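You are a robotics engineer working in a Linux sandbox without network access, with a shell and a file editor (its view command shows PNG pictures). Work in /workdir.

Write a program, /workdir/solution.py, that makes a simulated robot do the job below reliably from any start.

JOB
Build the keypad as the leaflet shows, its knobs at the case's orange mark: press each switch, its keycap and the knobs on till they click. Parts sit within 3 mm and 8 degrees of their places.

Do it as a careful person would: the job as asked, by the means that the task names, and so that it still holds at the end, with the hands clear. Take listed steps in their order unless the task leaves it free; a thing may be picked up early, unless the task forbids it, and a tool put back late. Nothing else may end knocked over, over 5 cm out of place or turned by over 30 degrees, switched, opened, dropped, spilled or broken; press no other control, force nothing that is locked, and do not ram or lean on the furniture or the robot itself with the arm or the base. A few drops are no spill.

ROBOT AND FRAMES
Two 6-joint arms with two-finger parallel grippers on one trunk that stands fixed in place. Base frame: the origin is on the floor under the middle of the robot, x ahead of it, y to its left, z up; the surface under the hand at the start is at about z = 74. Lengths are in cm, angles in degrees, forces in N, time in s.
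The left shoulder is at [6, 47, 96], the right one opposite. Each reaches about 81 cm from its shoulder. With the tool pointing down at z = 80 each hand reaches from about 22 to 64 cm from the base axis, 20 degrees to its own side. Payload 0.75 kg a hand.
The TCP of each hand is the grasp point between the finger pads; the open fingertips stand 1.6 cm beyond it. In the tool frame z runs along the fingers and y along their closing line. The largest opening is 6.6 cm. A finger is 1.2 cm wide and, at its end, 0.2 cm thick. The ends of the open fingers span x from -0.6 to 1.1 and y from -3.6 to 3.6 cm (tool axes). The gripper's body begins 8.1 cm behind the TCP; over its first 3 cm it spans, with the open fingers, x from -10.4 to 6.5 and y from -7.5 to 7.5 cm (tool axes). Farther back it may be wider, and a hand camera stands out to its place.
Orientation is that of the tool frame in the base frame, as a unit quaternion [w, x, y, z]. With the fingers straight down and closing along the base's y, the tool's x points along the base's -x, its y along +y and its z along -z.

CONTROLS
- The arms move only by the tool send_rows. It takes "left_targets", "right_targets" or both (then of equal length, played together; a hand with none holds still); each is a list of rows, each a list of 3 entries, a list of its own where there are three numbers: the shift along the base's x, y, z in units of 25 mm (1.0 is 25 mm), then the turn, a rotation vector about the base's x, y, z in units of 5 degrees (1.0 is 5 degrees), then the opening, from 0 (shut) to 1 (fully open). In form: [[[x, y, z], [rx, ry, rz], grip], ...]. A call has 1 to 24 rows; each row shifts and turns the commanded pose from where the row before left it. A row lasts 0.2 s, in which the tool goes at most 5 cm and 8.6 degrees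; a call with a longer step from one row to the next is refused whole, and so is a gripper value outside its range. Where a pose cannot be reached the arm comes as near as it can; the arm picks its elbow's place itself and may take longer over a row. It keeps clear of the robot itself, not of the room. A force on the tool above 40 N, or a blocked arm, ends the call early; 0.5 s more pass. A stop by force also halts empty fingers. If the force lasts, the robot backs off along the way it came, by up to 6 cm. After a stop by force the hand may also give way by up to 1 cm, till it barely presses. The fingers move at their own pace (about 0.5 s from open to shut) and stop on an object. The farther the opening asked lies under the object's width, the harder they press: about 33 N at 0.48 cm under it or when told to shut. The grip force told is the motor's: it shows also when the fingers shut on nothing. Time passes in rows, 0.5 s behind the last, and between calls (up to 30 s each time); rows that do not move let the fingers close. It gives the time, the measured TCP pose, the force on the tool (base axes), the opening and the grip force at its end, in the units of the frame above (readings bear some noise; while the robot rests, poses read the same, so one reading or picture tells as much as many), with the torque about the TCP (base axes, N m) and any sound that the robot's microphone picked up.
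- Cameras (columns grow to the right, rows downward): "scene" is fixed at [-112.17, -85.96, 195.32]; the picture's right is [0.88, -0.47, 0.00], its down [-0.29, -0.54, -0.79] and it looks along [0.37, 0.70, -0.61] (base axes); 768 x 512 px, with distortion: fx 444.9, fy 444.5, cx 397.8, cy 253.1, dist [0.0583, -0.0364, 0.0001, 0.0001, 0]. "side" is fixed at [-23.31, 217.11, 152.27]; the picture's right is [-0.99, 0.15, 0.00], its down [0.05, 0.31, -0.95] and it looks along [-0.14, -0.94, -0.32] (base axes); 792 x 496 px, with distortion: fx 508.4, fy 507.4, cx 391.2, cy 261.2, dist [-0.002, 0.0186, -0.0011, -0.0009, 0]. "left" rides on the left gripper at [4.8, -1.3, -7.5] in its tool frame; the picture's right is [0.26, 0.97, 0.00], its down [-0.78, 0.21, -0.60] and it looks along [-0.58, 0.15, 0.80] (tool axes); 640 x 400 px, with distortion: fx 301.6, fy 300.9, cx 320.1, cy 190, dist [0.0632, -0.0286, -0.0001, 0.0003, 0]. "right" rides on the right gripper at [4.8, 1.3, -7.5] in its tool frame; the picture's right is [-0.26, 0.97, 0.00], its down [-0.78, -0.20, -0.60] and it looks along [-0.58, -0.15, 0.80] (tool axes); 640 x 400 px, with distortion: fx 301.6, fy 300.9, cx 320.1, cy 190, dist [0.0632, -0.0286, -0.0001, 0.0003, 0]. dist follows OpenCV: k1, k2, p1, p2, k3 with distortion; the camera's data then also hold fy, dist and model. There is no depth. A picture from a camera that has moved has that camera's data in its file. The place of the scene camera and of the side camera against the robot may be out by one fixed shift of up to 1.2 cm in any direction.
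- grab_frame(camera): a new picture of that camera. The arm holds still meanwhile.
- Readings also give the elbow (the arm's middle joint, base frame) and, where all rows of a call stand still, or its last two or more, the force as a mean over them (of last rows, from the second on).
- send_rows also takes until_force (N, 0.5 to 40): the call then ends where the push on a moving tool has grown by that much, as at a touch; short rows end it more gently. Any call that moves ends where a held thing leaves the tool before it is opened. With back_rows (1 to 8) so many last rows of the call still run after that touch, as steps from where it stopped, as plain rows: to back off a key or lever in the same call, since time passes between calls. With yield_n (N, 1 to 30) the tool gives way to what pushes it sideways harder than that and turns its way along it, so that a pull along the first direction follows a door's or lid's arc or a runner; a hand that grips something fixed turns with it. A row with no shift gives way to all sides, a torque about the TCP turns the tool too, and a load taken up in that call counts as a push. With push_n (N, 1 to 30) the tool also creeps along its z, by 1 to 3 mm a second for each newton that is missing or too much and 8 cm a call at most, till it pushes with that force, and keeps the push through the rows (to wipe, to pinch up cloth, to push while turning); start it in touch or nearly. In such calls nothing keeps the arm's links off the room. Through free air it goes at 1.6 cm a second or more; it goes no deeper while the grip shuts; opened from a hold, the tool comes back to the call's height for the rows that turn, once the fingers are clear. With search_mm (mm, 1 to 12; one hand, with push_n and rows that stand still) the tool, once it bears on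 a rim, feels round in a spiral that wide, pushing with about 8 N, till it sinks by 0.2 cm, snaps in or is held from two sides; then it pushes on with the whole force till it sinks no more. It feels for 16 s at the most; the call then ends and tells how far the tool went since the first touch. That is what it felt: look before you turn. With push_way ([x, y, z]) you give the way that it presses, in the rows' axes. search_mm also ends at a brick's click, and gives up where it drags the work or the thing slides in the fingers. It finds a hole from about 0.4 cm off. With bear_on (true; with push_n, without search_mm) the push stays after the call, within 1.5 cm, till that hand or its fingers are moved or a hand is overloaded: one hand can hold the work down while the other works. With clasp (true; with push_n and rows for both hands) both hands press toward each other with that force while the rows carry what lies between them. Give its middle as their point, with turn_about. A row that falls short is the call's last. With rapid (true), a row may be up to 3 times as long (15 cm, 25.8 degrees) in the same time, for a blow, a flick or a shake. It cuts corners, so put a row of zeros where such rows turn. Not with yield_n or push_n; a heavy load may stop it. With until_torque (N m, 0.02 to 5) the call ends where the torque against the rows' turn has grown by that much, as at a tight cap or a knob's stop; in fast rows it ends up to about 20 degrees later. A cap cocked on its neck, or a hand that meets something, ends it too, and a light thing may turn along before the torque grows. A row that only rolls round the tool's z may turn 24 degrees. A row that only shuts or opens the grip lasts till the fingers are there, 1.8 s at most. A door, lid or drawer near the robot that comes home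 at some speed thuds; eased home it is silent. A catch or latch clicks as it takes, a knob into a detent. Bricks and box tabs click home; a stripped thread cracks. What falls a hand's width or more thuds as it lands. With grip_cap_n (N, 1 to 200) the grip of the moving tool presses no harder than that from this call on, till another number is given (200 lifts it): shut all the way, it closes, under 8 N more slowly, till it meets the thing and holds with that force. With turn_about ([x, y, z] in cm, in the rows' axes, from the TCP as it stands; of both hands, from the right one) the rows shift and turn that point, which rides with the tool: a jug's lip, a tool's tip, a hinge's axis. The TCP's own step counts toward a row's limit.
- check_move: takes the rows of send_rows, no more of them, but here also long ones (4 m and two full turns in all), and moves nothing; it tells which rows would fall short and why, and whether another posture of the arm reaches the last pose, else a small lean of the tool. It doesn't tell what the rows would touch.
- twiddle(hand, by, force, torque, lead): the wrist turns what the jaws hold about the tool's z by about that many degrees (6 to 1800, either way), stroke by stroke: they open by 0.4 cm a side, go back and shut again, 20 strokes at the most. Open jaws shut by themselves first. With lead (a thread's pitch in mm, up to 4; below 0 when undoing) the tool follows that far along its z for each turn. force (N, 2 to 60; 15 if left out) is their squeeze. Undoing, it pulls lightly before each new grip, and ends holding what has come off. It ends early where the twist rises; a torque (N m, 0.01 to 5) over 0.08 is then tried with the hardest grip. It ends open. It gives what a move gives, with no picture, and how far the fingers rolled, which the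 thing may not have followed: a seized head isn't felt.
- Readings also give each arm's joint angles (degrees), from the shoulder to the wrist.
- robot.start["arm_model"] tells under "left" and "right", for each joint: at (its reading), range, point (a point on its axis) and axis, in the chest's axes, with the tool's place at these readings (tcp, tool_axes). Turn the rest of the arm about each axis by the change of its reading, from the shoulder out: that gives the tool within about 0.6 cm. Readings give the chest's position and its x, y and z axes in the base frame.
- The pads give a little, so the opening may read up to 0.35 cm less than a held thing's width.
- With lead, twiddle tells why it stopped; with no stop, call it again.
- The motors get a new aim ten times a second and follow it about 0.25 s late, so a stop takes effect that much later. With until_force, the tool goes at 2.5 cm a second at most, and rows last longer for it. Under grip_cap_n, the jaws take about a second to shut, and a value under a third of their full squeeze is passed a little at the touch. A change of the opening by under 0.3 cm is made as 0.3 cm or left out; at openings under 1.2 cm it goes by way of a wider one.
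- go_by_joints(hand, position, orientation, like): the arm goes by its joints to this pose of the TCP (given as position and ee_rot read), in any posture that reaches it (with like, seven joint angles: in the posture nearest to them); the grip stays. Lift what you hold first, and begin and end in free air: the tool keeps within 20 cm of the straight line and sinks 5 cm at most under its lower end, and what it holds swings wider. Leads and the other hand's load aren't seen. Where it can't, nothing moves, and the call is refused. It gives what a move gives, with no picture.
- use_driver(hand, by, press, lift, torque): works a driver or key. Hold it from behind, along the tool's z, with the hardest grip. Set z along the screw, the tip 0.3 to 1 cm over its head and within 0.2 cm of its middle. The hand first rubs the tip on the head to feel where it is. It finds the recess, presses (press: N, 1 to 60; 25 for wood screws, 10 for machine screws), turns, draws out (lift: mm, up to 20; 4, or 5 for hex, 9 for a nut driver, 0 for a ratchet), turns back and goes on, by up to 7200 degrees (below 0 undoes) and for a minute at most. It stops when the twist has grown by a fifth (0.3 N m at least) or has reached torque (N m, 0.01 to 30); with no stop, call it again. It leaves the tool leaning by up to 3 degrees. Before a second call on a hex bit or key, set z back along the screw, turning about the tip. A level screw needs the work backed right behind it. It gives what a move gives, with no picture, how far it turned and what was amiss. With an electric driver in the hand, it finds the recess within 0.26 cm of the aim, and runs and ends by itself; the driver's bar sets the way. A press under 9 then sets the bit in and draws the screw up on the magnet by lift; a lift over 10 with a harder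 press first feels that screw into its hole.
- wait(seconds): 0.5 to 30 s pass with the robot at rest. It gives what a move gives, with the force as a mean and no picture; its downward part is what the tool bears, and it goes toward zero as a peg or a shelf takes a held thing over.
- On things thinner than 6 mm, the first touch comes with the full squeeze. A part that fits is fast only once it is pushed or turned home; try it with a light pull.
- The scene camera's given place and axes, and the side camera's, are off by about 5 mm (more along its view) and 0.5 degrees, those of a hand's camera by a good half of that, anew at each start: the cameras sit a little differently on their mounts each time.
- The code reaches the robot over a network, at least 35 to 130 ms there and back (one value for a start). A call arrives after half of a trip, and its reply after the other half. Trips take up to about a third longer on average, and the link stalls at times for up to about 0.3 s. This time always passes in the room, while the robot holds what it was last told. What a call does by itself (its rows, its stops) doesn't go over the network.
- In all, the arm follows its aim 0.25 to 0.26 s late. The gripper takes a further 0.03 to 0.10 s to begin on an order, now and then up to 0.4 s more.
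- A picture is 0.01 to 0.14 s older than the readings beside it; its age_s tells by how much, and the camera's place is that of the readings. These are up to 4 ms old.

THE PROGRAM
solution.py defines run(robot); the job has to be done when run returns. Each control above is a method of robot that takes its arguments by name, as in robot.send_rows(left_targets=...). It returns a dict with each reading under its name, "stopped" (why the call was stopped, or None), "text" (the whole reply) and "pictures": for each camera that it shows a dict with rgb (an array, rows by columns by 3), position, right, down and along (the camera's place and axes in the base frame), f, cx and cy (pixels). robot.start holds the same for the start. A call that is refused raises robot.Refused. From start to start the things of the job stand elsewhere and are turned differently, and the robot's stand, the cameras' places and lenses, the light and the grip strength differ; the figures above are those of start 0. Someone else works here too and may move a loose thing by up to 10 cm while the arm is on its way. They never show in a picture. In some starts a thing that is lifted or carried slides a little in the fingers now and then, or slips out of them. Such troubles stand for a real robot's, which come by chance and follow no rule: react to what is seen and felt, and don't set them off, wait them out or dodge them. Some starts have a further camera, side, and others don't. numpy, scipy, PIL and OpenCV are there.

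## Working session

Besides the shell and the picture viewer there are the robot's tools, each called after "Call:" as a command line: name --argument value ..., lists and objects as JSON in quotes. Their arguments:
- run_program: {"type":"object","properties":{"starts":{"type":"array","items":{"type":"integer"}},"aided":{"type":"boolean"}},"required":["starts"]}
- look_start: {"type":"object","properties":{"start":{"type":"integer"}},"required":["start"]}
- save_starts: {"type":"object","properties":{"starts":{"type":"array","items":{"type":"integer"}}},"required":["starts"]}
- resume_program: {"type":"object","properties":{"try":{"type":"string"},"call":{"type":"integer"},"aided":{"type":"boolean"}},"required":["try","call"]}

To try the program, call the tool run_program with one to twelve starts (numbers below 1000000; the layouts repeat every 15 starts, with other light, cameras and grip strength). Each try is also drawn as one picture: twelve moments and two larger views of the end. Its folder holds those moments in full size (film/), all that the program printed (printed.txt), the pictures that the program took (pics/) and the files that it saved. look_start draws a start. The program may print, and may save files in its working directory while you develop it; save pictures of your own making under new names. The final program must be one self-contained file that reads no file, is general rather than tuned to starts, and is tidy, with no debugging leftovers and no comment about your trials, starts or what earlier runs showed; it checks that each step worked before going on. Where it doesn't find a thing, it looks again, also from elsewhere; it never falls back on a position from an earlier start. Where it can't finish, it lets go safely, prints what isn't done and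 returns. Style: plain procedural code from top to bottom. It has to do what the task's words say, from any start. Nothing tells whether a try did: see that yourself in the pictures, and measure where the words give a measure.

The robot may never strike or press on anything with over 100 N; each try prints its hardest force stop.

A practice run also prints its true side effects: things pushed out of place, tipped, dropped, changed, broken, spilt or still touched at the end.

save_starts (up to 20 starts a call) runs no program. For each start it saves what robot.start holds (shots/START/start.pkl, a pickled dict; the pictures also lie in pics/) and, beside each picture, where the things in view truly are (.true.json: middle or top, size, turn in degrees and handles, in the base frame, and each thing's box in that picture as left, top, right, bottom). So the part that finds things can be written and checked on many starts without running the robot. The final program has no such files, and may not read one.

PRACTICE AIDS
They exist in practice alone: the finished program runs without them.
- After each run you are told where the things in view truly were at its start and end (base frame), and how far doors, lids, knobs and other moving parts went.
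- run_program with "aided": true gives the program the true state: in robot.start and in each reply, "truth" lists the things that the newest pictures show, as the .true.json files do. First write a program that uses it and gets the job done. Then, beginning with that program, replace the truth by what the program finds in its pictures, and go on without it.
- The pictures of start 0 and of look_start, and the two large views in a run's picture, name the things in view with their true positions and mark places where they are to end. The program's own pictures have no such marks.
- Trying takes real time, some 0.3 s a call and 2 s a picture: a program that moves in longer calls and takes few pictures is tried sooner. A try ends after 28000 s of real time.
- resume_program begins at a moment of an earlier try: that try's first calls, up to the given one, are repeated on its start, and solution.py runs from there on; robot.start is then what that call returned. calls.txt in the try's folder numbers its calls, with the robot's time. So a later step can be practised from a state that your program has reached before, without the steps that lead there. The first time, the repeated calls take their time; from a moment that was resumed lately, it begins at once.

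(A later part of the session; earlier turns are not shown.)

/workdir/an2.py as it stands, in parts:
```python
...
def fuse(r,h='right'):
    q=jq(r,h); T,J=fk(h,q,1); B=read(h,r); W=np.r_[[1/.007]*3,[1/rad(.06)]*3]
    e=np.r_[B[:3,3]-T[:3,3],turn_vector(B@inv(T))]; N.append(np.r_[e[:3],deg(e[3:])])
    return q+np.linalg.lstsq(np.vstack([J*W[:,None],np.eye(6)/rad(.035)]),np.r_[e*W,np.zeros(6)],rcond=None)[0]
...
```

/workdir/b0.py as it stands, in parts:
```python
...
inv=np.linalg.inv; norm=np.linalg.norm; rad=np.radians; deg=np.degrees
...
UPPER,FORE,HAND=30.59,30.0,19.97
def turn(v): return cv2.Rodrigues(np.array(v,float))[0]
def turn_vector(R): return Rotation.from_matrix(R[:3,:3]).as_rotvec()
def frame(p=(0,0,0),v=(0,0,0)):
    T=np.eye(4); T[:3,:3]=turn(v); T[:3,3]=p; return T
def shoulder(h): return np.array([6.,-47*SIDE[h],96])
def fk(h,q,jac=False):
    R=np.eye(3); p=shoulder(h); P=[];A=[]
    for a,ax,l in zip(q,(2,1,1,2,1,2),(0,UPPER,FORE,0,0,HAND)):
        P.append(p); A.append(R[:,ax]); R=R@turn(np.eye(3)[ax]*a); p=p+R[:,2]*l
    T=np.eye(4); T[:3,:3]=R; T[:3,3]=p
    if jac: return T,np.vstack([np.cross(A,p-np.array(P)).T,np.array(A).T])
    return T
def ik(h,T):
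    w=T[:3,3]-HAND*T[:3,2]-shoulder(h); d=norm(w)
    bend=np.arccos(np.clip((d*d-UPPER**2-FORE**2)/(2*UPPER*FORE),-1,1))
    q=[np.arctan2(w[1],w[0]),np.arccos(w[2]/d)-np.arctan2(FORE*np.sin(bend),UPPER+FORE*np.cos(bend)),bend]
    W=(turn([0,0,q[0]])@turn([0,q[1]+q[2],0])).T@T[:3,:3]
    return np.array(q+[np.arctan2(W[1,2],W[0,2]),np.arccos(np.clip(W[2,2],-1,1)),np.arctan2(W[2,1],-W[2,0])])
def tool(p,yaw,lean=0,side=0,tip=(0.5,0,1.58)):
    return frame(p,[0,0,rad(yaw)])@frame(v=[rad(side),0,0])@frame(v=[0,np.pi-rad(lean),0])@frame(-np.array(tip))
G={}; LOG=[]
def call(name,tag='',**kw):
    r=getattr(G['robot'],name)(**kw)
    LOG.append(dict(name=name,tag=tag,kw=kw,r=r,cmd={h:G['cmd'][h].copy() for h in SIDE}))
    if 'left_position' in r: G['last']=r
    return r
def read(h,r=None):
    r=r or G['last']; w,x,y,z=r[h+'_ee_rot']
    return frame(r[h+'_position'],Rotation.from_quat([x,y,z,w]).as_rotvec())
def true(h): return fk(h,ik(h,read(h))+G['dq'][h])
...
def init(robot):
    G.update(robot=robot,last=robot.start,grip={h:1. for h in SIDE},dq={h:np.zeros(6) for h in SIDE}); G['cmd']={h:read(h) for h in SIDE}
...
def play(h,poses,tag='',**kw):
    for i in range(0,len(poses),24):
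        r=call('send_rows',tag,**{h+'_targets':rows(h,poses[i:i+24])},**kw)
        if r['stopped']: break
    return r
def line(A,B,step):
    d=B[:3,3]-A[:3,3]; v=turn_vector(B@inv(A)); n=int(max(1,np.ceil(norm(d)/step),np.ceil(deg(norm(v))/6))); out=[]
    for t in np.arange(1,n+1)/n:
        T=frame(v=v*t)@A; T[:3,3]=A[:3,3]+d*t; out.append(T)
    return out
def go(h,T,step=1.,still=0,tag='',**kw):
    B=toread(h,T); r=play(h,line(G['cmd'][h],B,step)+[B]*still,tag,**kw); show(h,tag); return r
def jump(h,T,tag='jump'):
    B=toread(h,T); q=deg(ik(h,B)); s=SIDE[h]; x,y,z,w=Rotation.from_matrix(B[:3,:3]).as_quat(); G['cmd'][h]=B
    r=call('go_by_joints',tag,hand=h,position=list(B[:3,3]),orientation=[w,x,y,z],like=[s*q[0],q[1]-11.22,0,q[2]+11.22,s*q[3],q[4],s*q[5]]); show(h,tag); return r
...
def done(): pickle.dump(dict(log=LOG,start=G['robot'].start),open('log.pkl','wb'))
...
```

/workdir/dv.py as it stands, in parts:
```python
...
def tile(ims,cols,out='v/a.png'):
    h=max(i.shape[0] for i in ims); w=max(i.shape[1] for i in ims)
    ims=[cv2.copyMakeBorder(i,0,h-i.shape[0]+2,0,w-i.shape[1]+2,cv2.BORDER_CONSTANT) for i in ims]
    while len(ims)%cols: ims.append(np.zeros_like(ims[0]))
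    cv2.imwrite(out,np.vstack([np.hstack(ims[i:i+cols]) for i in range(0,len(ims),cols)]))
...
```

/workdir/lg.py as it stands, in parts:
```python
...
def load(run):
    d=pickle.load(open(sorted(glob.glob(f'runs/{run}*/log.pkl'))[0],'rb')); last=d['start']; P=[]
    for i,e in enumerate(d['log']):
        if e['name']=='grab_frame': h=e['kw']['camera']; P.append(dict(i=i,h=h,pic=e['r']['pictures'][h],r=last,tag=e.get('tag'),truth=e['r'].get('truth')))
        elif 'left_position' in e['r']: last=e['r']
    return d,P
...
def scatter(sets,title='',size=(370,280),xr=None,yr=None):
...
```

View /workdir/v/a.png

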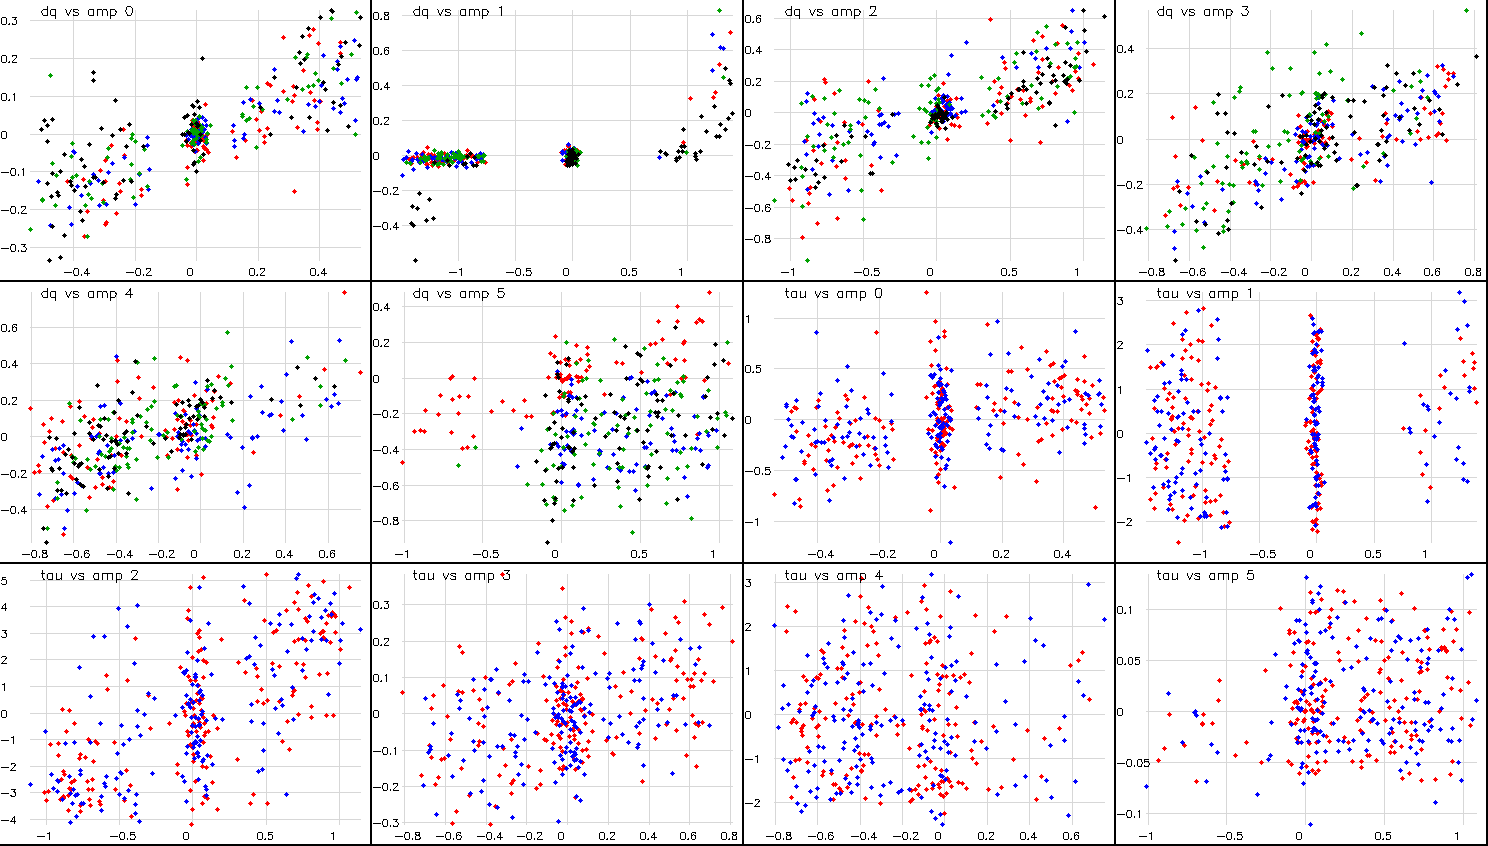

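```bash
cd /workdir; cat > an3.py <<'E'
exec(open('an2.py').read().split("for run in")[0])
from scipy.optimize import least_squares
h='right'; runs=[]
for run in('010_start1','010_start22'):
    d,P=load(run); seq=[]
    for e0,e in zip(d['log'],d['log'][1:]):
        if e['name']!='send_rows': seq.append(None); continue
        C=e0['cmd'][h].copy(); A=[]
        for s,v,g in e['kw'][h+'_targets']:
            for i in range(2):
                p=C[:3,3]+np.array(s)*1.25; C=frame(v=rad(v)*2.5)@C; C[:3,3]=p; A.append(C)
        seq.append((A+[C]*3,fuse(e0['r']),fuse(e['r']),e['tag'][1] if e['tag'] else -1,e0['cmd'][h]))
    runs+=seq
def exact(S,C): return C
def sep(tp,tr):
    def f(S,C):
        S=S.copy()
        if norm(C[:3,3]-S[:3,3])>=tp: S[:3,3]=C[:3,3]
        if deg(norm(turn_vector(C@inv(S))))>=tr: S[:3,:3]=C[:3,:3]
        return S
    return f
def both(tp,tr): return lambda S,C:C if norm(C[:3,3]-S[:3,3])>=tp or deg(norm(turn_vector(C@inv(S))))>=tr else S
def dls(tp,tr,w,lam,gain=1):
    def f(S,C):
        q=ik(h,S)
        for i in range(30):
            S,J=fk(h,q,1); e=np.r_[C[:3,3]-S[:3,3],turn_vector(C@inv(S))]
            if norm(e[:3])<tp and deg(norm(e[3:]))<tr: break
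            W=np.array([.01]*3+[w]*3); J=J*W[:,None]; q=q+gain*J.T@np.linalg.solve(J@J.T+lam**2*np.eye(6),e*W)
        return S
    return f
def score(name,f):
    S=None; U=[];Y=[];K=[]
    for s in runs:
        if s is None: S=None; continue
        A,q0,q1,k,C0=s; S=C0 if S is None else S; u=[]
        for C in A: S=f(S,C); u.append(deg(ik(h,S)-q0))
        if k>=0: U.append([np.full(6,np.nan)]*(15-len(u))+u); Y.append(deg(q1-q0)); K.append(k)
    U=np.array(U);Y=np.array(Y);K=np.array(K); out=[];par=[]
    for j in range(6):
        def m(p):
            x=np.zeros(len(U))
            for t in range(15):
                e=np.nan_to_num(U[:,t,j]-p[0]-x); x=x+p[2]*np.sign(e)*np.maximum(abs(e)-p[1],0)+p[3]*e
            return x-Y[:,j]
        s=least_squares(m,[[0,-1.3,-.3,0,0,0][j],[.2,1.1,.4,.2,.2,.2][j],.5,0.]); out.append([s.fun[K==0].std(),s.fun[K>0].std()]); par.append(s.x)
    print(name,np.array(out).T.ravel().round(3)*10,flush=True); return np.array(par)
if __name__=='__main__':
    print(score('exact',exact)); score('sep',sep(.1,.5)); score('both',both(.1,.5))
    for w,lam in((1,.05),(.3,.05),(.1,.05),(.3,.15)): score(f'dls{w},{lam}',dls(.1,.5,w,lam))
E
python an3.py
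```

```text
exact [0.69 0.51 1.85 0.98 1.78 1.35 0.73 0.82 1.47 1.4  1.44 2.1 ]
[[-0.01  0.27  1.43  0.11]
 [-1.32  1.08  0.28  0.  ]
 [-0.29  0.31  0.27  0.09]
 [ 0.02  0.46  1.72  0.17]
 [-0.11  0.11 -0.19  0.29]
 [ 0.04  0.2   0.36  0.05]]
sep [0.68 0.51 1.91 1.07 1.98 1.33 0.73 0.82 1.47 1.39 1.47 2.09]
both [0.68 0.51 1.85 0.99 1.77 1.34 0.73 0.82 1.46 1.4  1.46 2.1 ]
dls1,0.05 [0.67 0.51 1.84 0.99 1.77 1.34 0.73 0.82 1.45 1.4  1.47 2.08]
dls0.3,0.05 [0.68 0.51 1.84 0.99 1.78 1.35 0.72 0.82 1.45 1.41 1.48 2.06]
dls0.1,0.05 [0.68 0.55 1.97 1.02 1.84 1.53 0.7  0.83 1.47 1.45 1.51 2.08]
dls0.3,0.15 [0.69 0.62 2.04 1.03 1.9  1.44 0.73 0.84 1.52 1.46 1.54 2.21]
```

```bash
cd /workdir; cat > an4.py <<'E'
from an3 import *
def gen(fp,fr,local=False):
    def f(S,C):
        p=S[:3,3]+fp(C[:3,3]-S[:3,3])
        S=S@frame(v=rad(fr(deg(turn_vector(inv(S)@C))))) if local else frame(v=rad(fr(deg(turn_vector(C@inv(S))))))@S
        S[:3,3]=p; return S
    return f
dz=lambda t:lambda e:e*(abs(e)>=t); rd=lambda t:lambda e:np.round(e/t)*t; tc=lambda t:lambda e:np.trunc(e/t)*t
def grid(mode,tp=.1,tr=.5):
    def f(S,C):
        R=Rotation.from_matrix(C[:3,:3])
        if mode=='rv': v=rad(rd(tr)(deg(R.as_rotvec())))
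        elif mode=='q': v=Rotation.from_quat(rd(tr)(R.as_quat())).as_rotvec()
        else: v=Rotation.from_euler(mode,rd(tr)(R.as_euler(mode,degrees=True)),degrees=True).as_rotvec()
        return frame(rd(tp)(C[:3,3]),v)
    return f
score('axis dz',gen(dz(.1),dz(.5))); score('axis dz loc',gen(dz(.1),dz(.5),1)); score('round',gen(rd(.1),rd(.5))); score('trunc',gen(tc(.1),tc(.5)))
for m in('rv','xyz','XYZ'): score(m,grid(m))
score('q',grid('q',.1,.01))
E
python an4.py; head -30 runs/010_start1/calls.txt | cut -c1-300
```

```text
axis dz [0.74 0.66 2.25 1.27 2.07 1.63 0.86 0.89 1.69 1.64 1.75 2.31]
axis dz loc [0.79 0.43 2.11 1.34 2.   1.62 0.85 0.88 1.77 1.75 1.81 2.37]
round [0.71 0.6  2.14 1.13 1.94 1.58 0.83 0.8  1.53 1.53 1.58 2.29]
trunc [0.75 0.7  2.25 1.14 2.09 1.58 0.83 0.9  1.69 1.67 1.78 2.29]
rv [0.73 0.58 2.13 1.14 1.86 1.56 0.81 0.85 1.48 1.44 1.56 2.33]
xyz [0.75 0.62 2.24 1.13 1.94 1.58 0.83 0.88 1.55 1.49 1.59 2.3 ]
XYZ [0.77 0.65 2.22 1.13 1.97 1.67 0.83 0.86 1.54 1.58 1.6  2.3 ]
q [0.8  0.6  2.36 1.25 1.91 1.64 0.9  0.86 1.72 1.68 1.72 2.26]
1 2.5 s go_by_joints
2 4.2 s go_by_joints
3 7.4 s send_rows
4 8.8 s send_rows
5 10.7 s send_rows
6 12.2 s send_rows
7 14.0 s send_rows
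8 15.4 s send_rows
9 17.3 s send_rows
10 18.8 s send_rows
11 20.6 s send_rows
12 22.1 s send_rows
13 23.9 s send_rows
14 25.4 s send_rows
15 27.2 s send_rows
16 28.7 s send_rows
17 30.6 s send_rows
18 32.1 s send_rows
19 34.0 s send_rows
20 35.4 s send_rows
21 37.3 s send_rows
22 38.8 s send_rows
23 41.0 s send_rows
24 42.4 s send_rows
25 44.3 s send_rows
26 45.8 s send_rows
27 47.6 s send_rows
28 49.1 s send_rows
29 50.9 s send_rows
30 52.4 s send_rows
```

```bash
cd /workdir; cat > exp.py <<'E'
def run(robot):
    init(robot)
    try: main(robot)
    finally: done()
def show(h,tag): pass
def main(robot):
    h='right'; T=tool([34,-13,82],60); jump('left',tool([35,40,90],0))
    jump(h,frame([0,0,5])@T); go(h,T,.4); q0=ik(h,T)-rad([0,1.2,0,0,0,0]); T=fk(h,q0)
    def rot(v,p=(0,0,0)):
        C=frame(v=rad(v))@T; C[:3,3]=T[:3,3]+p; return C
    az=q0[0]; ax=[np.array(v) for v in([-np.sin(az),np.cos(az),0],[0,0,1.],[np.cos(az),np.sin(az),0])]
    for k,a in enumerate(ax[:2]):
        for i in range(8): play(h,[rot(a*-2),rot(a*-2),rot(a*-1)]+[rot(a*0)]*5,('rep',k,i))
        for i in range(24): play(h,[rot(a*(i*.07-2))]*2+[rot(a*(i*.07-1))]+[rot(a*i*.07)]*5,('stair',k,i))
        for i in range(16): play(h,[rot(a*(1.68+i*.15))]*5,('ramp',k,i))
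    for k,a in enumerate(ax[::2]):
        for i in range(24): play(h,[rot([0,0,0],a*(i*.02-.8))]*2+[rot([0,0,0],a*(i*.02-f)) for f in(.5,.25,0,0,0)],('tstair',k,i))
        for i in range(16): play(h,[rot([0,0,0],a*(.48+i*.03))]*3,('tramp',k,i))
    r=robot.check_move(right_targets=[[[0,0,.1],[0,0,0],1]]); print(r)
E
cat b0.py exp.py > solution.py
```

```text
(no output)
```

Call:
run_program --starts '[22]' --aided true

```text
start 22: the program ran to its end; ended at 345 s after 180 calls; force stops 0; side effects: none; picture: runs/011_start22/film.png
truly, at the start (base frame, cm): keypad case middle [51.0, 18.0, 75.1], turned 89.0 degrees; keypad board middle [46.5, 42.3, 76.7], turned -97.0 degrees; switch plate middle [54.4, 41.4, 76.0], turned -97.0 degrees; red key switch middle [58.1, -2.1, 75.6], turned -96.0 degrees; yellow key switch middle [59.2, 8.6, 75.6], turned -96.0 degrees; green key switch middle [57.7, -5.7, 75.6], turned -96.0 degrees; blue key switch middle [58.8, 5.0, 75.6], turned -96.0 degrees; purple key switch middle [58.5, 1.4, 75.6], turned -96.0 degrees; red keycap middle [45.1, -2.9, 74.5], turned -95.0 degrees; yellow keycap middle [36.6, -9.8, 74.5], turned -40.0 degrees; green keycap middle [40.6, 4.8, 74.5], turned 72.0 degrees; blue keycap middle [53.4, -15.4, 74.5], turned 144.0 degrees; purple keycap middle [40.9, -6.4, 74.5], turned -128.0 degrees; brass knob middle [31.3, -3.7, 74.8], turned -163.0 degrees; brass knob middle [43.6, -10.5, 74.8], turned 12.0 degrees; switch holder middle [58.5, 1.4, 74.4], turned -96.0 degrees
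truly, at the end (base frame, cm): keypad case middle [51.0, 18.0, 75.1], turned 89.0 degrees; keypad board middle [46.5, 42.3, 76.7], turned -97.0 degrees; switch plate middle [54.4, 41.4, 76.0], turned -97.0 degrees; red key switch middle [58.1, -2.1, 75.6], turned -96.0 degrees; yellow key switch middle [59.2, 8.6, 75.6], turned -96.0 degrees; green key switch middle [57.7, -5.7, 75.6], turned -96.0 degrees; blue key switch middle [58.8, 5.0, 75.6], turned -96.0 degrees; purple key switch middle [58.5, 1.4, 75.6], turned -96.0 degrees; red keycap middle [45.1, -2.9, 74.5], turned -95.0 degrees; yellow keycap middle [36.6, -9.8, 74.5], turned -40.0 degrees; green keycap middle [40.6, 4.8, 74.5], turned 72.0 degrees; blue keycap middle [53.4, -15.4, 74.5], turned 144.0 degrees; purple keycap middle [40.9, -6.4, 74.5], turned -128.0 degrees; brass knob middle [31.3, -3.7, 74.8], turned -163.0 degrees; brass knob middle [43.6, -10.5, 74.8], turned 12.0 degrees; plate rest middle [50.4, 41.9, 74.9], turned -97.0 degrees
{'stopped': None, 'text': 'every row is in reach', 'every row is in reach': '', 'truth': [{'name': 'keypad case', 'centre': [51.0, 18.0, 75.1], 'size': [20.0, 6.2, 2.2], 'yaw': 89.0, 'tilt': 0, 'foot_top_z': [74.0, 76.2]}, {'name': 'keypad board', 'centre': [46.5, 42.3, 76.7], 'size': [18.0, 4.0, 1.8], 'yaw': -97.0, 'tilt': 0, 'foot_top_z': [75.8, 77.5]}, {'name': 'switch plate', 'centre': [54.4, 41.4, 76.0], 'size': [18.0, 4.0, 0.5], 'yaw': -97.0, 'tilt': 0, 'foot_top_z': [75.8, 76.3]}, {'name': 'red key switch', 'centre': [58.1, -2.1, 75.6], 'size': [1.6, 1.6, 1.8], 'yaw': -96.0, 'tilt': 0, 'foot_top_z': [74.7, 76.5]}, {'name': 'yellow key switch', 'centre': [59.2, 8.6, 75.6], 'size': [1.6, 1.6, 1.8], 'yaw': -96.0, 'tilt': 0, 'foot_top_z': [74.7, 76.5]},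 {'name': 'green key switch', 'centre': [57.7, -5.7, 75.6], 'size': [1.6, 1.6, 1.8], 'yaw': -96.0, 'tilt': 0, 'foot_top_z': [74.7, 76.5]}, {'name': 'blue key switch', 'centre': [58.8, 5.0, 75.6], 'size': [1.6, 1.6, 1.8], 'yaw': -96.0, 'tilt': 0, 'foot_top_z': [74.7, 76.5]}, {'name': 'purple key switch', 'centre': [58.5, 1.4, 75.6], 'size': [1.6, 1.6, 1.8], 'yaw': -96.0, 'tilt': 0, 'foot_top_z': [74.7, 76.5]}, {'name': 'red keycap', 'centre': [45.1, -2.9, 74.5], 'size': [1.8, 1.8, 1.1], 'yaw': -95.0, 'tilt': 0, 'foot_top_z': [74.0, 75.1]}, {'name': 'yellow keycap', 'centre': [36.6, -9.8, 74.5], 'size': [1.8, 1.8, 1.1], 'yaw': -40.0, 'tilt': 0, 'foot_top_z': [74.0, 75.1]}, {'name': 'green keycap', 'centre': [40.6, 4.8, 74.5], 'size': [1.8, 1.8, 1.1], 'yaw': 72.0, 'tilt': 0, 'foot_top_z': [74.0, 75.1]}, {'name': 'blue keycap', 'centre': [53.4, -15.4, 74.5], 'size': [1.8, 1.8, 1.1], 'yaw': 144.0, 'tilt': 0, 'foot_top_z': [74.0, 75.1]}, {'name': 'purple keycap', 'centre': [40.9, -6.4, 74.5], 'size': [1.8, 1.8, 1.1], 'yaw': -128.0, 'tilt': 0, 'foot_top_z': [74.0, 75.1]}, {'name': 'brass knob', 'centre': [31.3, -3.7, 74.8], 'size': [2.0, 2.0, 1.6], 'yaw': -163.0, 'tilt': 0, 'foot_top_z': [74.0, 75.6]}, {'name': 'brass knob', 'centre': [43.6, -10.5, 74.8], 'size': [2.0, 2.0, 1.6], 'yaw': 12.0, 'tilt': 0, 'foot_top_z': [74.0, 75.6]}, {'name': 'plate rest', 'centre': [50.4, 41.9, 74.9], 'size': [14.0, 11.0, 1.8], 'yaw': -97.0, 'tilt': 0, 'foot_top_z': [74.0, 75.8]}], 'pictures': {}}
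```

```bash
cd /workdir; cat > an5.py <<'E'
exec(open('an2.py').read().split("for run in")[0])
d,P=load('011'); h='right'; Z={}
for e in d['log']:
    if isinstance(e['tag'],tuple):
        r=e['r']; q=fuse(r); az=.9
        Z.setdefault(e['tag'][:2],[]).append((e['tag'][2],deg(q),deg(ik(h,e['cmd'][h])),np.array(r['right_position']),r['right_ft_force']))
ims=[]
for k,z in Z.items():
    i=np.array([a[0] for a in z]); q=np.array([a[1] for a in z]); c=np.array([a[2] for a in z]); p=np.array([a[3] for a in z])@turn([0,0,rad(q[0,0])])
    ims.append(scatter([(i,q[:,j]-q[1,j]) for j in range(6)],str(k)+' r,b,g,k,m,o'))
    ims.append(scatter([(i,p[:,j]-p[1,j]) for j in range(3)],str(k)+' pos r t z'))
tile(ims,4)
E
python an5.py
```

```text
(no output)
```

View /workdir/v/a.png

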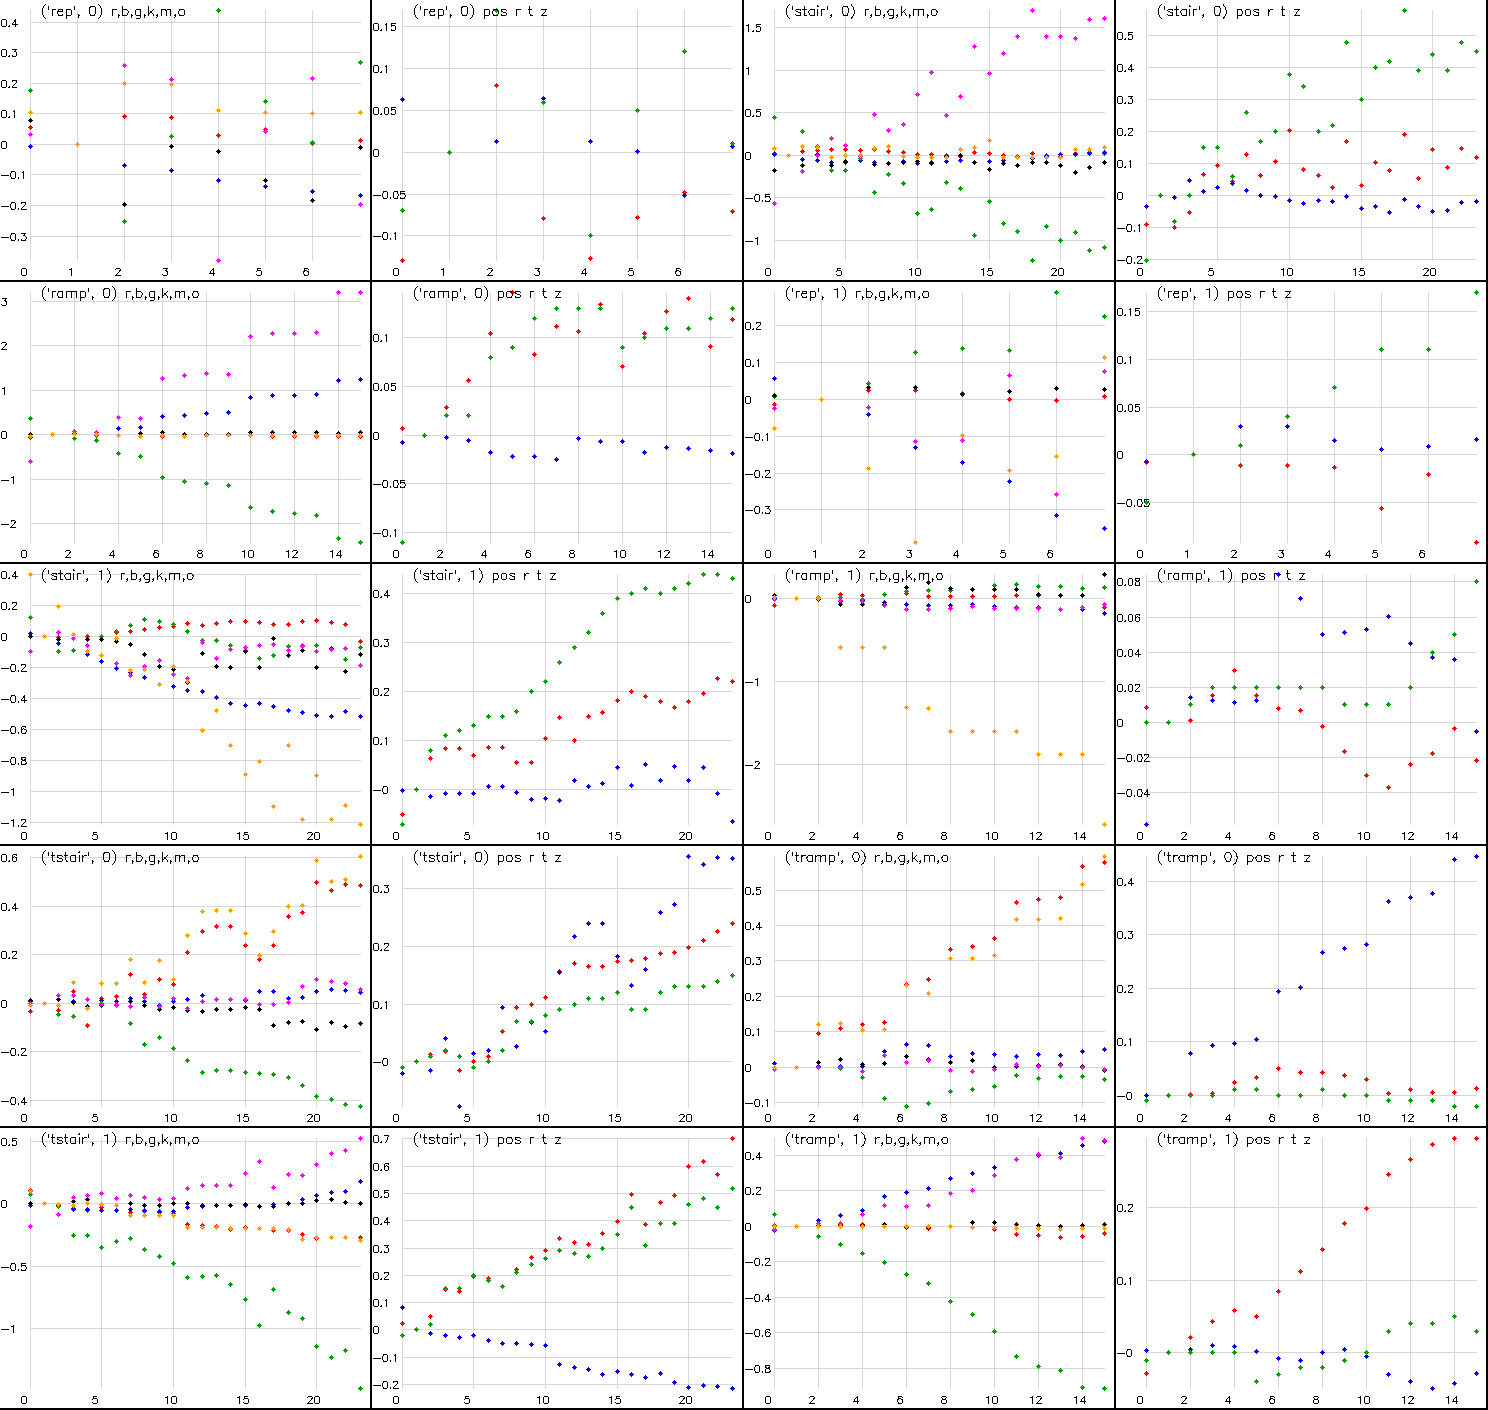

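```bash
cd /workdir; cat > exp.py <<'E'
def run(robot):
    init(robot)
    try: main(robot)
    finally: done()
def show(h,tag): pass
TIP=np.array([.5,0,1.58,1])
def wrist(h,q): T=fk(h,q); return T[:3,3]-HAND*T[:3,2]
def approach(h,goal,var,gaps):
    out=[]
    for i,gap in enumerate(gaps):
        e=goal+[0,0,gap]-(true(h)@TIP)[:3]; C=G['cmd'][h]; q=ik(h,C); A=turn([0,0,q[0]]); e=A.T@e
        if i==0:
            qq=ik(h,frame(A@e)@read(h)); e[2]=(wrist(h,qq+rad([0,-.15,-1,0,0,0]))-wrist(h,q))[2]; e[:2]=0
        e[:2]*=(abs(e[:2])>.04)*(1 if i<2 else .8)
        back=rad([-.55,0,0,0,0,0])*(i==0 or e[1]<0)+rad([0,-1.5,1.5,0,0,0])*(i==0 or e[0]<0)
        e[2]=min(e[2],0); n=int(2+np.sqrt(-e[2])*5)
        a=A@[e[0],e[1],max(0,1.7*e[0])*0]*back.any()+wrist(h,q+back)-wrist(h,q); b=A@e
        path=[a]*2*int(back.any())+[a+(b-a)*np.sin(np.pi/2*(k+1)/n) for k in range(n)]
        play(h,[frame(p)@C for p in path])
        out.append(A.T@((true(h)@TIP)[:3]-goal-[0,0,gap]))
    return out
def main(robot):
    h='right'; jump('left',tool([35,40,90],0)); rng=np.random.default_rng(0); R=[]
    for k in range(30):
        az=rng.uniform(25,60); d=rng.uniform(44,58); lean=rng.choice([0,25]); flip=k%2
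        p=np.r_[shoulder(h)[:2]+(d+21.5*np.sin(rad(lean)))*np.array([np.cos(rad(az)),np.sin(rad(az))]),79]
        if p[0]>60: continue
        T=tool(p,az+20*rng.choice([-1,1])+180*flip,lean*(-1)**flip)
        U=fk(h,ik(h,frame([0,0,4.5])@T)+rad([.2,-.15,-1,0,-.3,0]))
        jump(h,U)
        out=approach(h,p,0,[2.2,1.2,.65,.35,.15,0]); R.append((d,lean,flip,out,deg(turn_vector(inv(T)@true(h)))))
        play(h,line(G['cmd'][h],frame([0,0,6])@G['cmd'][h],1.5))
    pickle.dump(R,open('res.pkl','wb'))
    E=np.array([r[3] for r in R])*10; print(E.mean(0).T,E.std(0).T,abs(E).max(0).T,np.mean([r[4] for r in R],0),np.std([r[4] for r in R],0),sep='\n')
E
cat b0.py exp.py > solution.py
```

```text
(no output)
```

Call:
run_program --starts '[22]' --aided true

```text
start 22: the program ran to its end; ended at 440 s after 217 calls; force stops 0; side effects: none; picture: runs/012_start22/film.png
truly, at the start (base frame, cm): keypad case middle [51.0, 18.0, 75.1], turned 89.0 degrees; keypad board middle [46.5, 42.3, 76.7], turned -97.0 degrees; switch plate middle [54.4, 41.4, 76.0], turned -97.0 degrees; red key switch middle [58.1, -2.1, 75.6], turned -96.0 degrees; yellow key switch middle [59.2, 8.6, 75.6], turned -96.0 degrees; green key switch middle [57.7, -5.7, 75.6], turned -96.0 degrees; blue key switch middle [58.8, 5.0, 75.6], turned -96.0 degrees; purple key switch middle [58.5, 1.4, 75.6], turned -96.0 degrees; red keycap middle [45.1, -2.9, 74.5], turned -95.0 degrees; yellow keycap middle [36.6, -9.8, 74.5], turned -40.0 degrees; green keycap middle [40.6, 4.8, 74.5], turned 72.0 degrees; blue keycap middle [53.4, -15.4, 74.5], turned 144.0 degrees; purple keycap middle [40.9, -6.4, 74.5], turned -128.0 degrees; brass knob middle [31.3, -3.7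, 74.8], turned -163.0 degrees; brass knob middle [43.6, -10.5, 74.8], turned 12.0 degrees; switch holder middle [58.5, 1.4, 74.4], turned -96.0 degrees
truly, at the end (base frame, cm): keypad case middle [51.0, 18.0, 75.1], turned 89.0 degrees; keypad board middle [46.5, 42.3, 76.7], turned -97.0 degrees; switch plate middle [54.4, 41.4, 76.0], turned -97.0 degrees; red key switch middle [58.1, -2.1, 75.6], turned -96.0 degrees; yellow key switch middle [59.2, 8.6, 75.6], turned -96.0 degrees; green key switch middle [57.7, -5.7, 75.6], turned -96.0 degrees; blue key switch middle [58.8, 5.0, 75.6], turned -96.0 degrees; purple key switch middle [58.5, 1.4, 75.6], turned -96.0 degrees; red keycap middle [45.1, -2.9, 74.5], turned -95.0 degrees; yellow keycap middle [36.6, -9.8, 74.5], turned -40.0 degrees; green keycap middle [40.6, 4.8, 74.5], turned 72.0 degrees; blue keycap middle [53.4, -15.4, 74.5], turned 144.0 degrees; purple keycap middle [49.3, -5.9, 74.5], turned -145.0 degrees; brass knob middle [31.3, -3.7, 74.8], turned -163.0 degrees; brass knob middle [43.6, -10.5, 74.8], turned 12.0 degrees; switch holder middle [58.5, 1.4, 74.4], turned -96.0 degrees
[[ 2.92 -1.98  0.2   0.22 -0.46 -0.14]
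 [ 0.68  0.33 -0.05  0.1   0.04  0.08]
 [ 2.04 -1.75  0.3   0.22 -0.37 -0.52]]
[[1.11 0.86 0.78 0.98 1.31 1.29]
 [0.64 0.74 0.58 0.64 0.49 0.46]
 [1.06 0.96 0.95 1.16 1.37 1.75]]
[[5.   3.82 1.85 2.44 2.77 3.81]
 [1.92 1.82 1.39 1.25 1.21 1.31]
 [4.18 3.88 2.79 3.29 3.6  6.85]]
[-0.04 -0.   -0.17]
[0.17 0.29 0.15]
```

```bash
cd /workdir; cat > an6.py <<'E'
exec(open('an2.py').read().split("for run in")[0])
import sys
d,P=load(sys.argv[1]); h='right'; R=pickle.load(open(glob.glob(f'runs/{sys.argv[1]}*/res.pkl')[0],'rb')); k=-2
for e0,e in zip([None]+d['log'],d['log']):
    if e['name']=='go_by_joints':
        k+=1; i=0
        if 0<=k<7: print(R[k][:3])
        continue
    if k<7 and i<len(R[k][3]):
        q=fuse(e['r']); c=ik(h,e['cmd'][h]); F=np.array(e['r']['right_ft_force'])@turn([0,0,q[0]])
        print(R[k][3][i]*10,'dcmd',deg(c-ik(h,e0['cmd'][h]))[[1,2,4]],'dq',deg(q-fuse(e0['r']))[[1,2,4]],'lead',deg(c-q)[[0,1,2,4]],F.round(0))
    i+=1
E
python an6.py 012
```

```text
(47.77701399269419, np.int64(0), 0)
[3.94 0.22 2.45] dcmd [ 2.01  1.29 -3.31] dq [ 1.95  1.85 -3.56] lead [ 0.2  -0.33 -0.13 -0.49] [-3.  0.  4.]
[-2.69  1.82 -1.81] dcmd [ 0.51  1.79 -2.29] dq [ 0.53  2.16 -2.25] lead [ 0.01 -0.35 -0.5  -0.54] [-12.  -0.   2.]
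[-0.13 -1.39  0.49] dcmd [ 0.73 -0.53 -0.19] dq [ 0.72 -0.63 -0.12] lead [ 0.22 -0.35 -0.4  -0.61] [-11.  -0.   3.]
[0.23 0.57 0.29] dcmd [ 0.35  0.13 -0.47] dq [ 0.4  -0.03 -0.35] lead [ 0.13 -0.4  -0.24 -0.72] [-11.  -0.   4.]
[1.96 0.3  1.45] dcmd [ 0.23  0.08 -0.31] dq [ 0.1  -0.02 -0.51] lead [ 0.1  -0.27 -0.15 -0.52] [-6. -1.  5.]
[-1.66  0.28 -1.62] dcmd [ 0.04  0.59 -0.63] dq [ 0.1   0.84 -0.58] lead [ 0.07 -0.34 -0.4  -0.57] [-14.  -1.   3.]
(54.21295185377598, np.int64(25), 0)
[1.99 0.28 2.57] dcmd [ 1.64  1.32 -2.89] dq [ 1.58  0.82 -2.88] lead [ 0.15 -0.48  0.01 -0.86] [-8.  0.  3.]
[-1.19  1.3  -2.13] dcmd [ 0.55  1.47 -1.97] dq [ 0.5   1.98 -2.41] lead [ 0.03 -0.43 -0.5  -0.42] [-15.  -1.   3.]
[-0.51 -0.31 -1.13] dcmd [ 0.51 -0.32 -0.16] dq [ 0.61 -0.29 -0.2 ] lead [ 0.1  -0.53 -0.53 -0.38] [-19.  -0.   3.]
[-0.03  0.19  1.27] dcmd [ 0.26 -0.13 -0.13] dq [ 0.12 -0.1  -0.1 ] lead [ 0.05 -0.39 -0.56 -0.41] [-12.  -0.   4.]
[ 0.69 -0.15  1.87] dcmd [ 0.29  0.1  -0.38] dq [ 0.16  0.02 -0.38] lead [ 0.05 -0.27 -0.47 -0.41] [-7. -1.  4.]
[-1.62  0.12 -2.74] dcmd [ 0.17  0.35 -0.51] dq [ 0.21  0.74 -0.64] lead [ 0.02 -0.31 -0.86 -0.28] [-19.   0.   4.]
(55.42194975770145, np.int64(25), 1)
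[2.57 0.62 0.52] dcmd [ 1.73  1.32 -2.98] dq [ 1.86  0.83 -2.64] lead [ 0.09 -0.56 -0.08 -0.44] [-6. -0.  4.]
[-1.69 -0.14 -2.29] dcmd [ 0.23  1.66 -1.83] dq [ 0.23  2.06 -1.96] lead [ 0.1  -0.55 -0.49 -0.32] [-20.  -1.   3.]
[-0.46  0.48  0.07] dcmd [ 0.61 -0.54 -0.06] dq [ 0.61 -0.58  0.02] lead [ 0.06 -0.56 -0.44 -0.4 ] [-20.  -0.   3.]
[-0.21  0.19  0.7 ] dcmd [ 0.36 -0.08 -0.26] dq [ 0.32 -0.13 -0.12] lead [ 0.09 -0.52 -0.39 -0.54] [-18.  -1.   4.]
[0.88 0.55 0.71] dcmd [ 0.24  0.08 -0.31] dq [ 0.27 -0.06 -0.46] lead [ 0.03 -0.55 -0.25 -0.39] [-3.  0.  4.]
[-1.5  -1.31 -2.33] dcmd [ 0.03  0.4  -0.4 ] dq [ 0.07  0.7  -0.4 ] lead [ 0.18 -0.59 -0.55 -0.39] [-20.  -1.   3.]
(44.4701980542765, np.int64(0), 0)
[4.5  0.89 2.84] dcmd [ 2.23  1.24 -3.47] dq [ 0.02  1.39 -2.81] lead [ 0.09 -0.21 -0.23 -0.35] [-3. -0.  4.]
[-1.91  0.18 -1.03] dcmd [ 0.63  1.81 -2.44] dq [ 0.66  2.02 -2.36] lead [ 0.07 -0.24 -0.43 -0.43] [-10.  -1.   4.]
[-0.05  0.13 -0.23] dcmd [ 0.72 -0.27 -0.45] dq [ 0.81 -0.39 -0.4 ] lead [ 0.08 -0.33 -0.31 -0.48] [-9. -0.  4.]
[0.47 0.25 0.87] dcmd [ 0.3   0.09 -0.4 ] dq [ 0.25 -0.01 -0.31] lead [ 0.06 -0.27 -0.21 -0.57] [-7. -1.  4.]
[-2.22  0.39 -1.11] dcmd [ 0.26  0.2  -0.46] dq [ 0.18  0.63 -0.57] lead [ 0.04 -0.19 -0.64 -0.46] [-12.  -1.   4.]
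[-0.17  0.29  0.17] dcmd [ 0.31 -0.49  0.18] dq [ 0.23 -0.39 -0.01] lead [ 0.05 -0.11 -0.74 -0.27] [-13.  -1.   4.]
(48.19596646752339, np.int64(0), 0)
[ 3.51 -0.03  2.17] dcmd [ 1.99  1.3  -3.29] dq [ 2.02  0.83 -2.83] lead [ 0.19 -0.34 -0.18 -0.52] [-6. -1.  3.]
[-1.75  0.65 -1.41] dcmd [ 0.53  1.66 -2.19] dq [ 0.63  1.79 -2.06] lead [ 0.13 -0.45 -0.3  -0.66] [-14.  -1.   3.]
[ 0.22 -0.37  0.18] dcmd [ 0.64 -0.29 -0.35] dq [ 0.63 -0.32 -0.44] lead [ 0.19 -0.44 -0.26 -0.57] [-11.  -0.   2.]
[1.1  0.36 1.87] dcmd [ 0.31  0.12 -0.43] dq [ 0.16  0.   -0.37] lead [ 0.1  -0.28 -0.15 -0.63] [-5. -1.  4.]
[-2.53  0.69 -2.51] dcmd [ 0.24  0.41 -0.65] dq [ 0.23  0.99 -0.92] lead [ 0.04 -0.27 -0.73 -0.37] [-14.  -0.   4.]
[ 1.94 -0.82 -0.14] dcmd [ 0.34 -0.65  0.3 ] dq [ 0.36 -0.88  0.06] lead [ 0.17 -0.29 -0.5  -0.12] [-15.  -1.   1.]
(45.73996587099389, np.int64(0), 1)
[5.   0.41 3.77] dcmd [ 2.2   1.24 -3.44] dq [-0.11  1.5  -3.2 ] lead [ 0.14 -0.18 -0.13 -0.38] [-2. -1.  5.]
[-3.03  0.69 -3.08] dcmd [ 0.63  2.   -2.63] dq [ 0.8   2.4  -2.69] lead [ 0.06 -0.35 -0.53 -0.32] [-11.  -0.   4.]
[ 0.84 -0.17  0.74] dcmd [ 0.64 -0.6  -0.04] dq [ 0.67 -0.84 -0.02] lead [ 0.1  -0.39 -0.29 -0.33] [-9.  0.  3.]
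[-1.68  0.03 -0.08] dcmd [ 0.3   0.32 -0.62] dq [ 0.15  0.61 -0.57] lead [ 0.08 -0.24 -0.59 -0.39] [-11.  -0.   2.]
[-0.03  0.23  0.42] dcmd [ 0.42 -0.32 -0.1 ] dq [ 0.39 -0.39 -0.02] lead [ 0.06 -0.22 -0.51 -0.46] [-12.   1.   4.]
[1.01 0.2  0.64] dcmd [ 0.21  0.06 -0.27] dq [ 0.22 -0.1  -0.29] lead [ 0.05 -0.23 -0.36 -0.44] [-9.  1.  4.]
(52.61539156073755, np.int64(25), 0)
[2.09 1.82 1.28] dcmd [ 1.78  1.19 -2.89] dq [ 1.68  1.13 -3.25] lead [ 0.07 -0.38 -0.46 -0.3 ] [-12.  -1.   3.]
[-1.41 -0.6  -0.83] dcmd [ 0.53  1.3  -1.82] dq [ 0.46  1.58 -1.86] lead [ 0.12 -0.31 -0.74 -0.26] [-14.  -0.   4.]
[-0.55  0.54 -0.53] dcmd [ 0.66 -0.31 -0.33] dq [ 0.71 -0.34 -0.24] lead [ 0.07 -0.36 -0.71 -0.35] [-16.  -0.   3.]
[ 1.11 -0.48  0.67] dcmd [ 0.32 -0.11 -0.22] dq [ 0.4  -0.36 -0.27] lead [ 0.14 -0.45 -0.45 -0.3 ] [-15.  -0.   3.]
[-1.89  0.38 -0.74] dcmd [ 0.06  0.44 -0.48] dq [-0.06  0.73 -0.26] lead [ 0.08 -0.33 -0.75 -0.51] [-16.  -0.   4.]
[ 1.11  0.42 -0.13] dcmd [ 0.39 -0.6   0.21] dq [ 0.52 -0.76 -0.05] lead [ 0.07 -0.46 -0.59 -0.26] [-17.  -2.   4.]
```

```bash
cd /workdir; cat > exp.py <<'E'
def run(robot):
    init(robot)
    try: main(robot)
    finally: done()
def show(h,tag): pass
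def main(robot):
    h='right'; T=tool([48,-19,78],50); jump('left',tool([35,40,90],0))
    jump(h,frame([0,0,5])@T); go(h,T,.4); q0=ik(h,read(h))-rad([0,1.2,.3,0,0,0]); T=fk(h,q0); play(h,[T]*3); call('wait',seconds=20)
    def rot(v,p=(0,0,0)):
        C=frame(v=rad(v))@T; C[:3,3]=T[:3,3]+p; return C
    az=q0[0]; ax=[np.array(v) for v in([1,0,0.],[np.cos(az),np.sin(az),0],[-np.sin(az),np.cos(az),0])]
    tri=np.r_[0:6,6:-6:-1,-6:6,6:-1:-1]
    for k,a in enumerate(ax):
        for i,t in enumerate(tri): play(h,[rot([0,0,0],a*t*.018)]*3,('tri',k,i,t*.18))
    for i,t in enumerate(tri): play(h,[rot([0,0,0],ax[1]*t*.018+[0,0,.15*(i%2)])]*3,('triz',1,i,t*.18))
    for i,t in enumerate(tri): play(h,[rot([0,0,0],ax[1]*t*.018+[0,0,z]) for z in(0,.25,0,0,0)],('trizz',1,i,t*.18))
    for i in range(20): play(h,[rot([0,0,0],ax[1]*(i%2-.5)*.16)]*3,('sq',1,i,(i%2-.5)*1.6))
    for i,t in enumerate(tri): play(h,[rot(ax[2]*t*.07)]*3,('trir',1,i,t*.07))
    for i in range(20): play(h,[rot([0,0,(i%2)*1.])]*3,('sqyaw',1,i,i%2))
E
cat b0.py exp.py > solution.py
```

```text
(no output)
```

Call:
run_program --starts '[22]' --aided true

```text
start 22: the program ran to its end; ended at 376 s after 267 calls; force stops 0; side effects: none; picture: runs/013_start22/film.png
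truly, at the start (base frame, cm): keypad case middle [51.0, 18.0, 75.1], turned 89.0 degrees; keypad board middle [46.5, 42.3, 76.7], turned -97.0 degrees; switch plate middle [54.4, 41.4, 76.0], turned -97.0 degrees; red key switch middle [58.1, -2.1, 75.6], turned -96.0 degrees; yellow key switch middle [59.2, 8.6, 75.6], turned -96.0 degrees; green key switch middle [57.7, -5.7, 75.6], turned -96.0 degrees; blue key switch middle [58.8, 5.0, 75.6], turned -96.0 degrees; purple key switch middle [58.5, 1.4, 75.6], turned -96.0 degrees; red keycap middle [45.1, -2.9, 74.5], turned -95.0 degrees; yellow keycap middle [36.6, -9.8, 74.5], turned -40.0 degrees; green keycap middle [40.6, 4.8, 74.5], turned 72.0 degrees; blue keycap middle [53.4, -15.4, 74.5], turned 144.0 degrees; purple keycap middle [40.9, -6.4, 74.5], turned -128.0 degrees; brass knob middle [31.3, -3.7, 74.8], turned -163.0 degrees; brass knob middle [43.6, -10.5, 74.8], turned 12.0 degrees; switch holder middle [58.5, 1.4, 74.4], turned -96.0 degrees
truly, at the end (base frame, cm): keypad case middle [51.0, 18.0, 75.1], turned 89.0 degrees; keypad board middle [46.5, 42.3, 76.7], turned -97.0 degrees; switch plate middle [54.4, 41.4, 76.0], turned -97.0 degrees; red key switch middle [58.1, -2.1, 75.6], turned -96.0 degrees; yellow key switch middle [59.2, 8.6, 75.6], turned -96.0 degrees; green key switch middle [57.7, -5.7, 75.6], turned -96.0 degrees; blue key switch middle [58.8, 5.0, 75.6], turned -96.0 degrees; purple key switch middle [58.5, 1.4, 75.6], turned -96.0 degrees; red keycap middle [45.1, -2.9, 74.5], turned -95.0 degrees; yellow keycap middle [36.6, -9.8, 74.5], turned -40.0 degrees; green keycap middle [40.6, 4.8, 74.5], turned 72.0 degrees; blue keycap middle [53.4, -15.4,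 74.5], turned 144.0 degrees; purple keycap middle [40.9, -6.4, 74.5], turned -128.0 degrees; brass knob middle [31.3, -3.7, 74.8], turned -163.0 degrees; brass knob middle [43.6, -10.5, 74.8], turned 12.0 degrees; plate rest middle [50.4, 41.9, 74.9], turned -97.0 degrees
```

```bash
cd /workdir; cat > an5.py <<'E'
exec(open('an2.py').read().split("for run in")[0])
d,P=load('013'); h='right'; Z={}
for e in d['log']:
    if isinstance(e['tag'],tuple):
        r=e['r']; q=fuse(r); A=turn([0,0,rad(33.7)])
        Z.setdefault(e['tag'][:2],[]).append(np.r_[e['tag'][2:],np.array(r.get('right_mean force',r['right_ft_force']))@A,np.array(r['right_position'])@A*10])
ims=[]
for k,z in Z.items():
    z=np.array(z); z[:,5:]-=z[0,5:]
    ims.append(scatter([(z[:,0],z[:,1]*5),(z[:,0],z[:,2]),(z[:,0],z[:,3]*5),(z[:,0],z[:,5]*5)],str(k)+' red cmd, blue Fr, green 5Ft, k 5r',size=(490,330)))
tile(ims,3)
E
python an5.py
```

```text
(no output)
```

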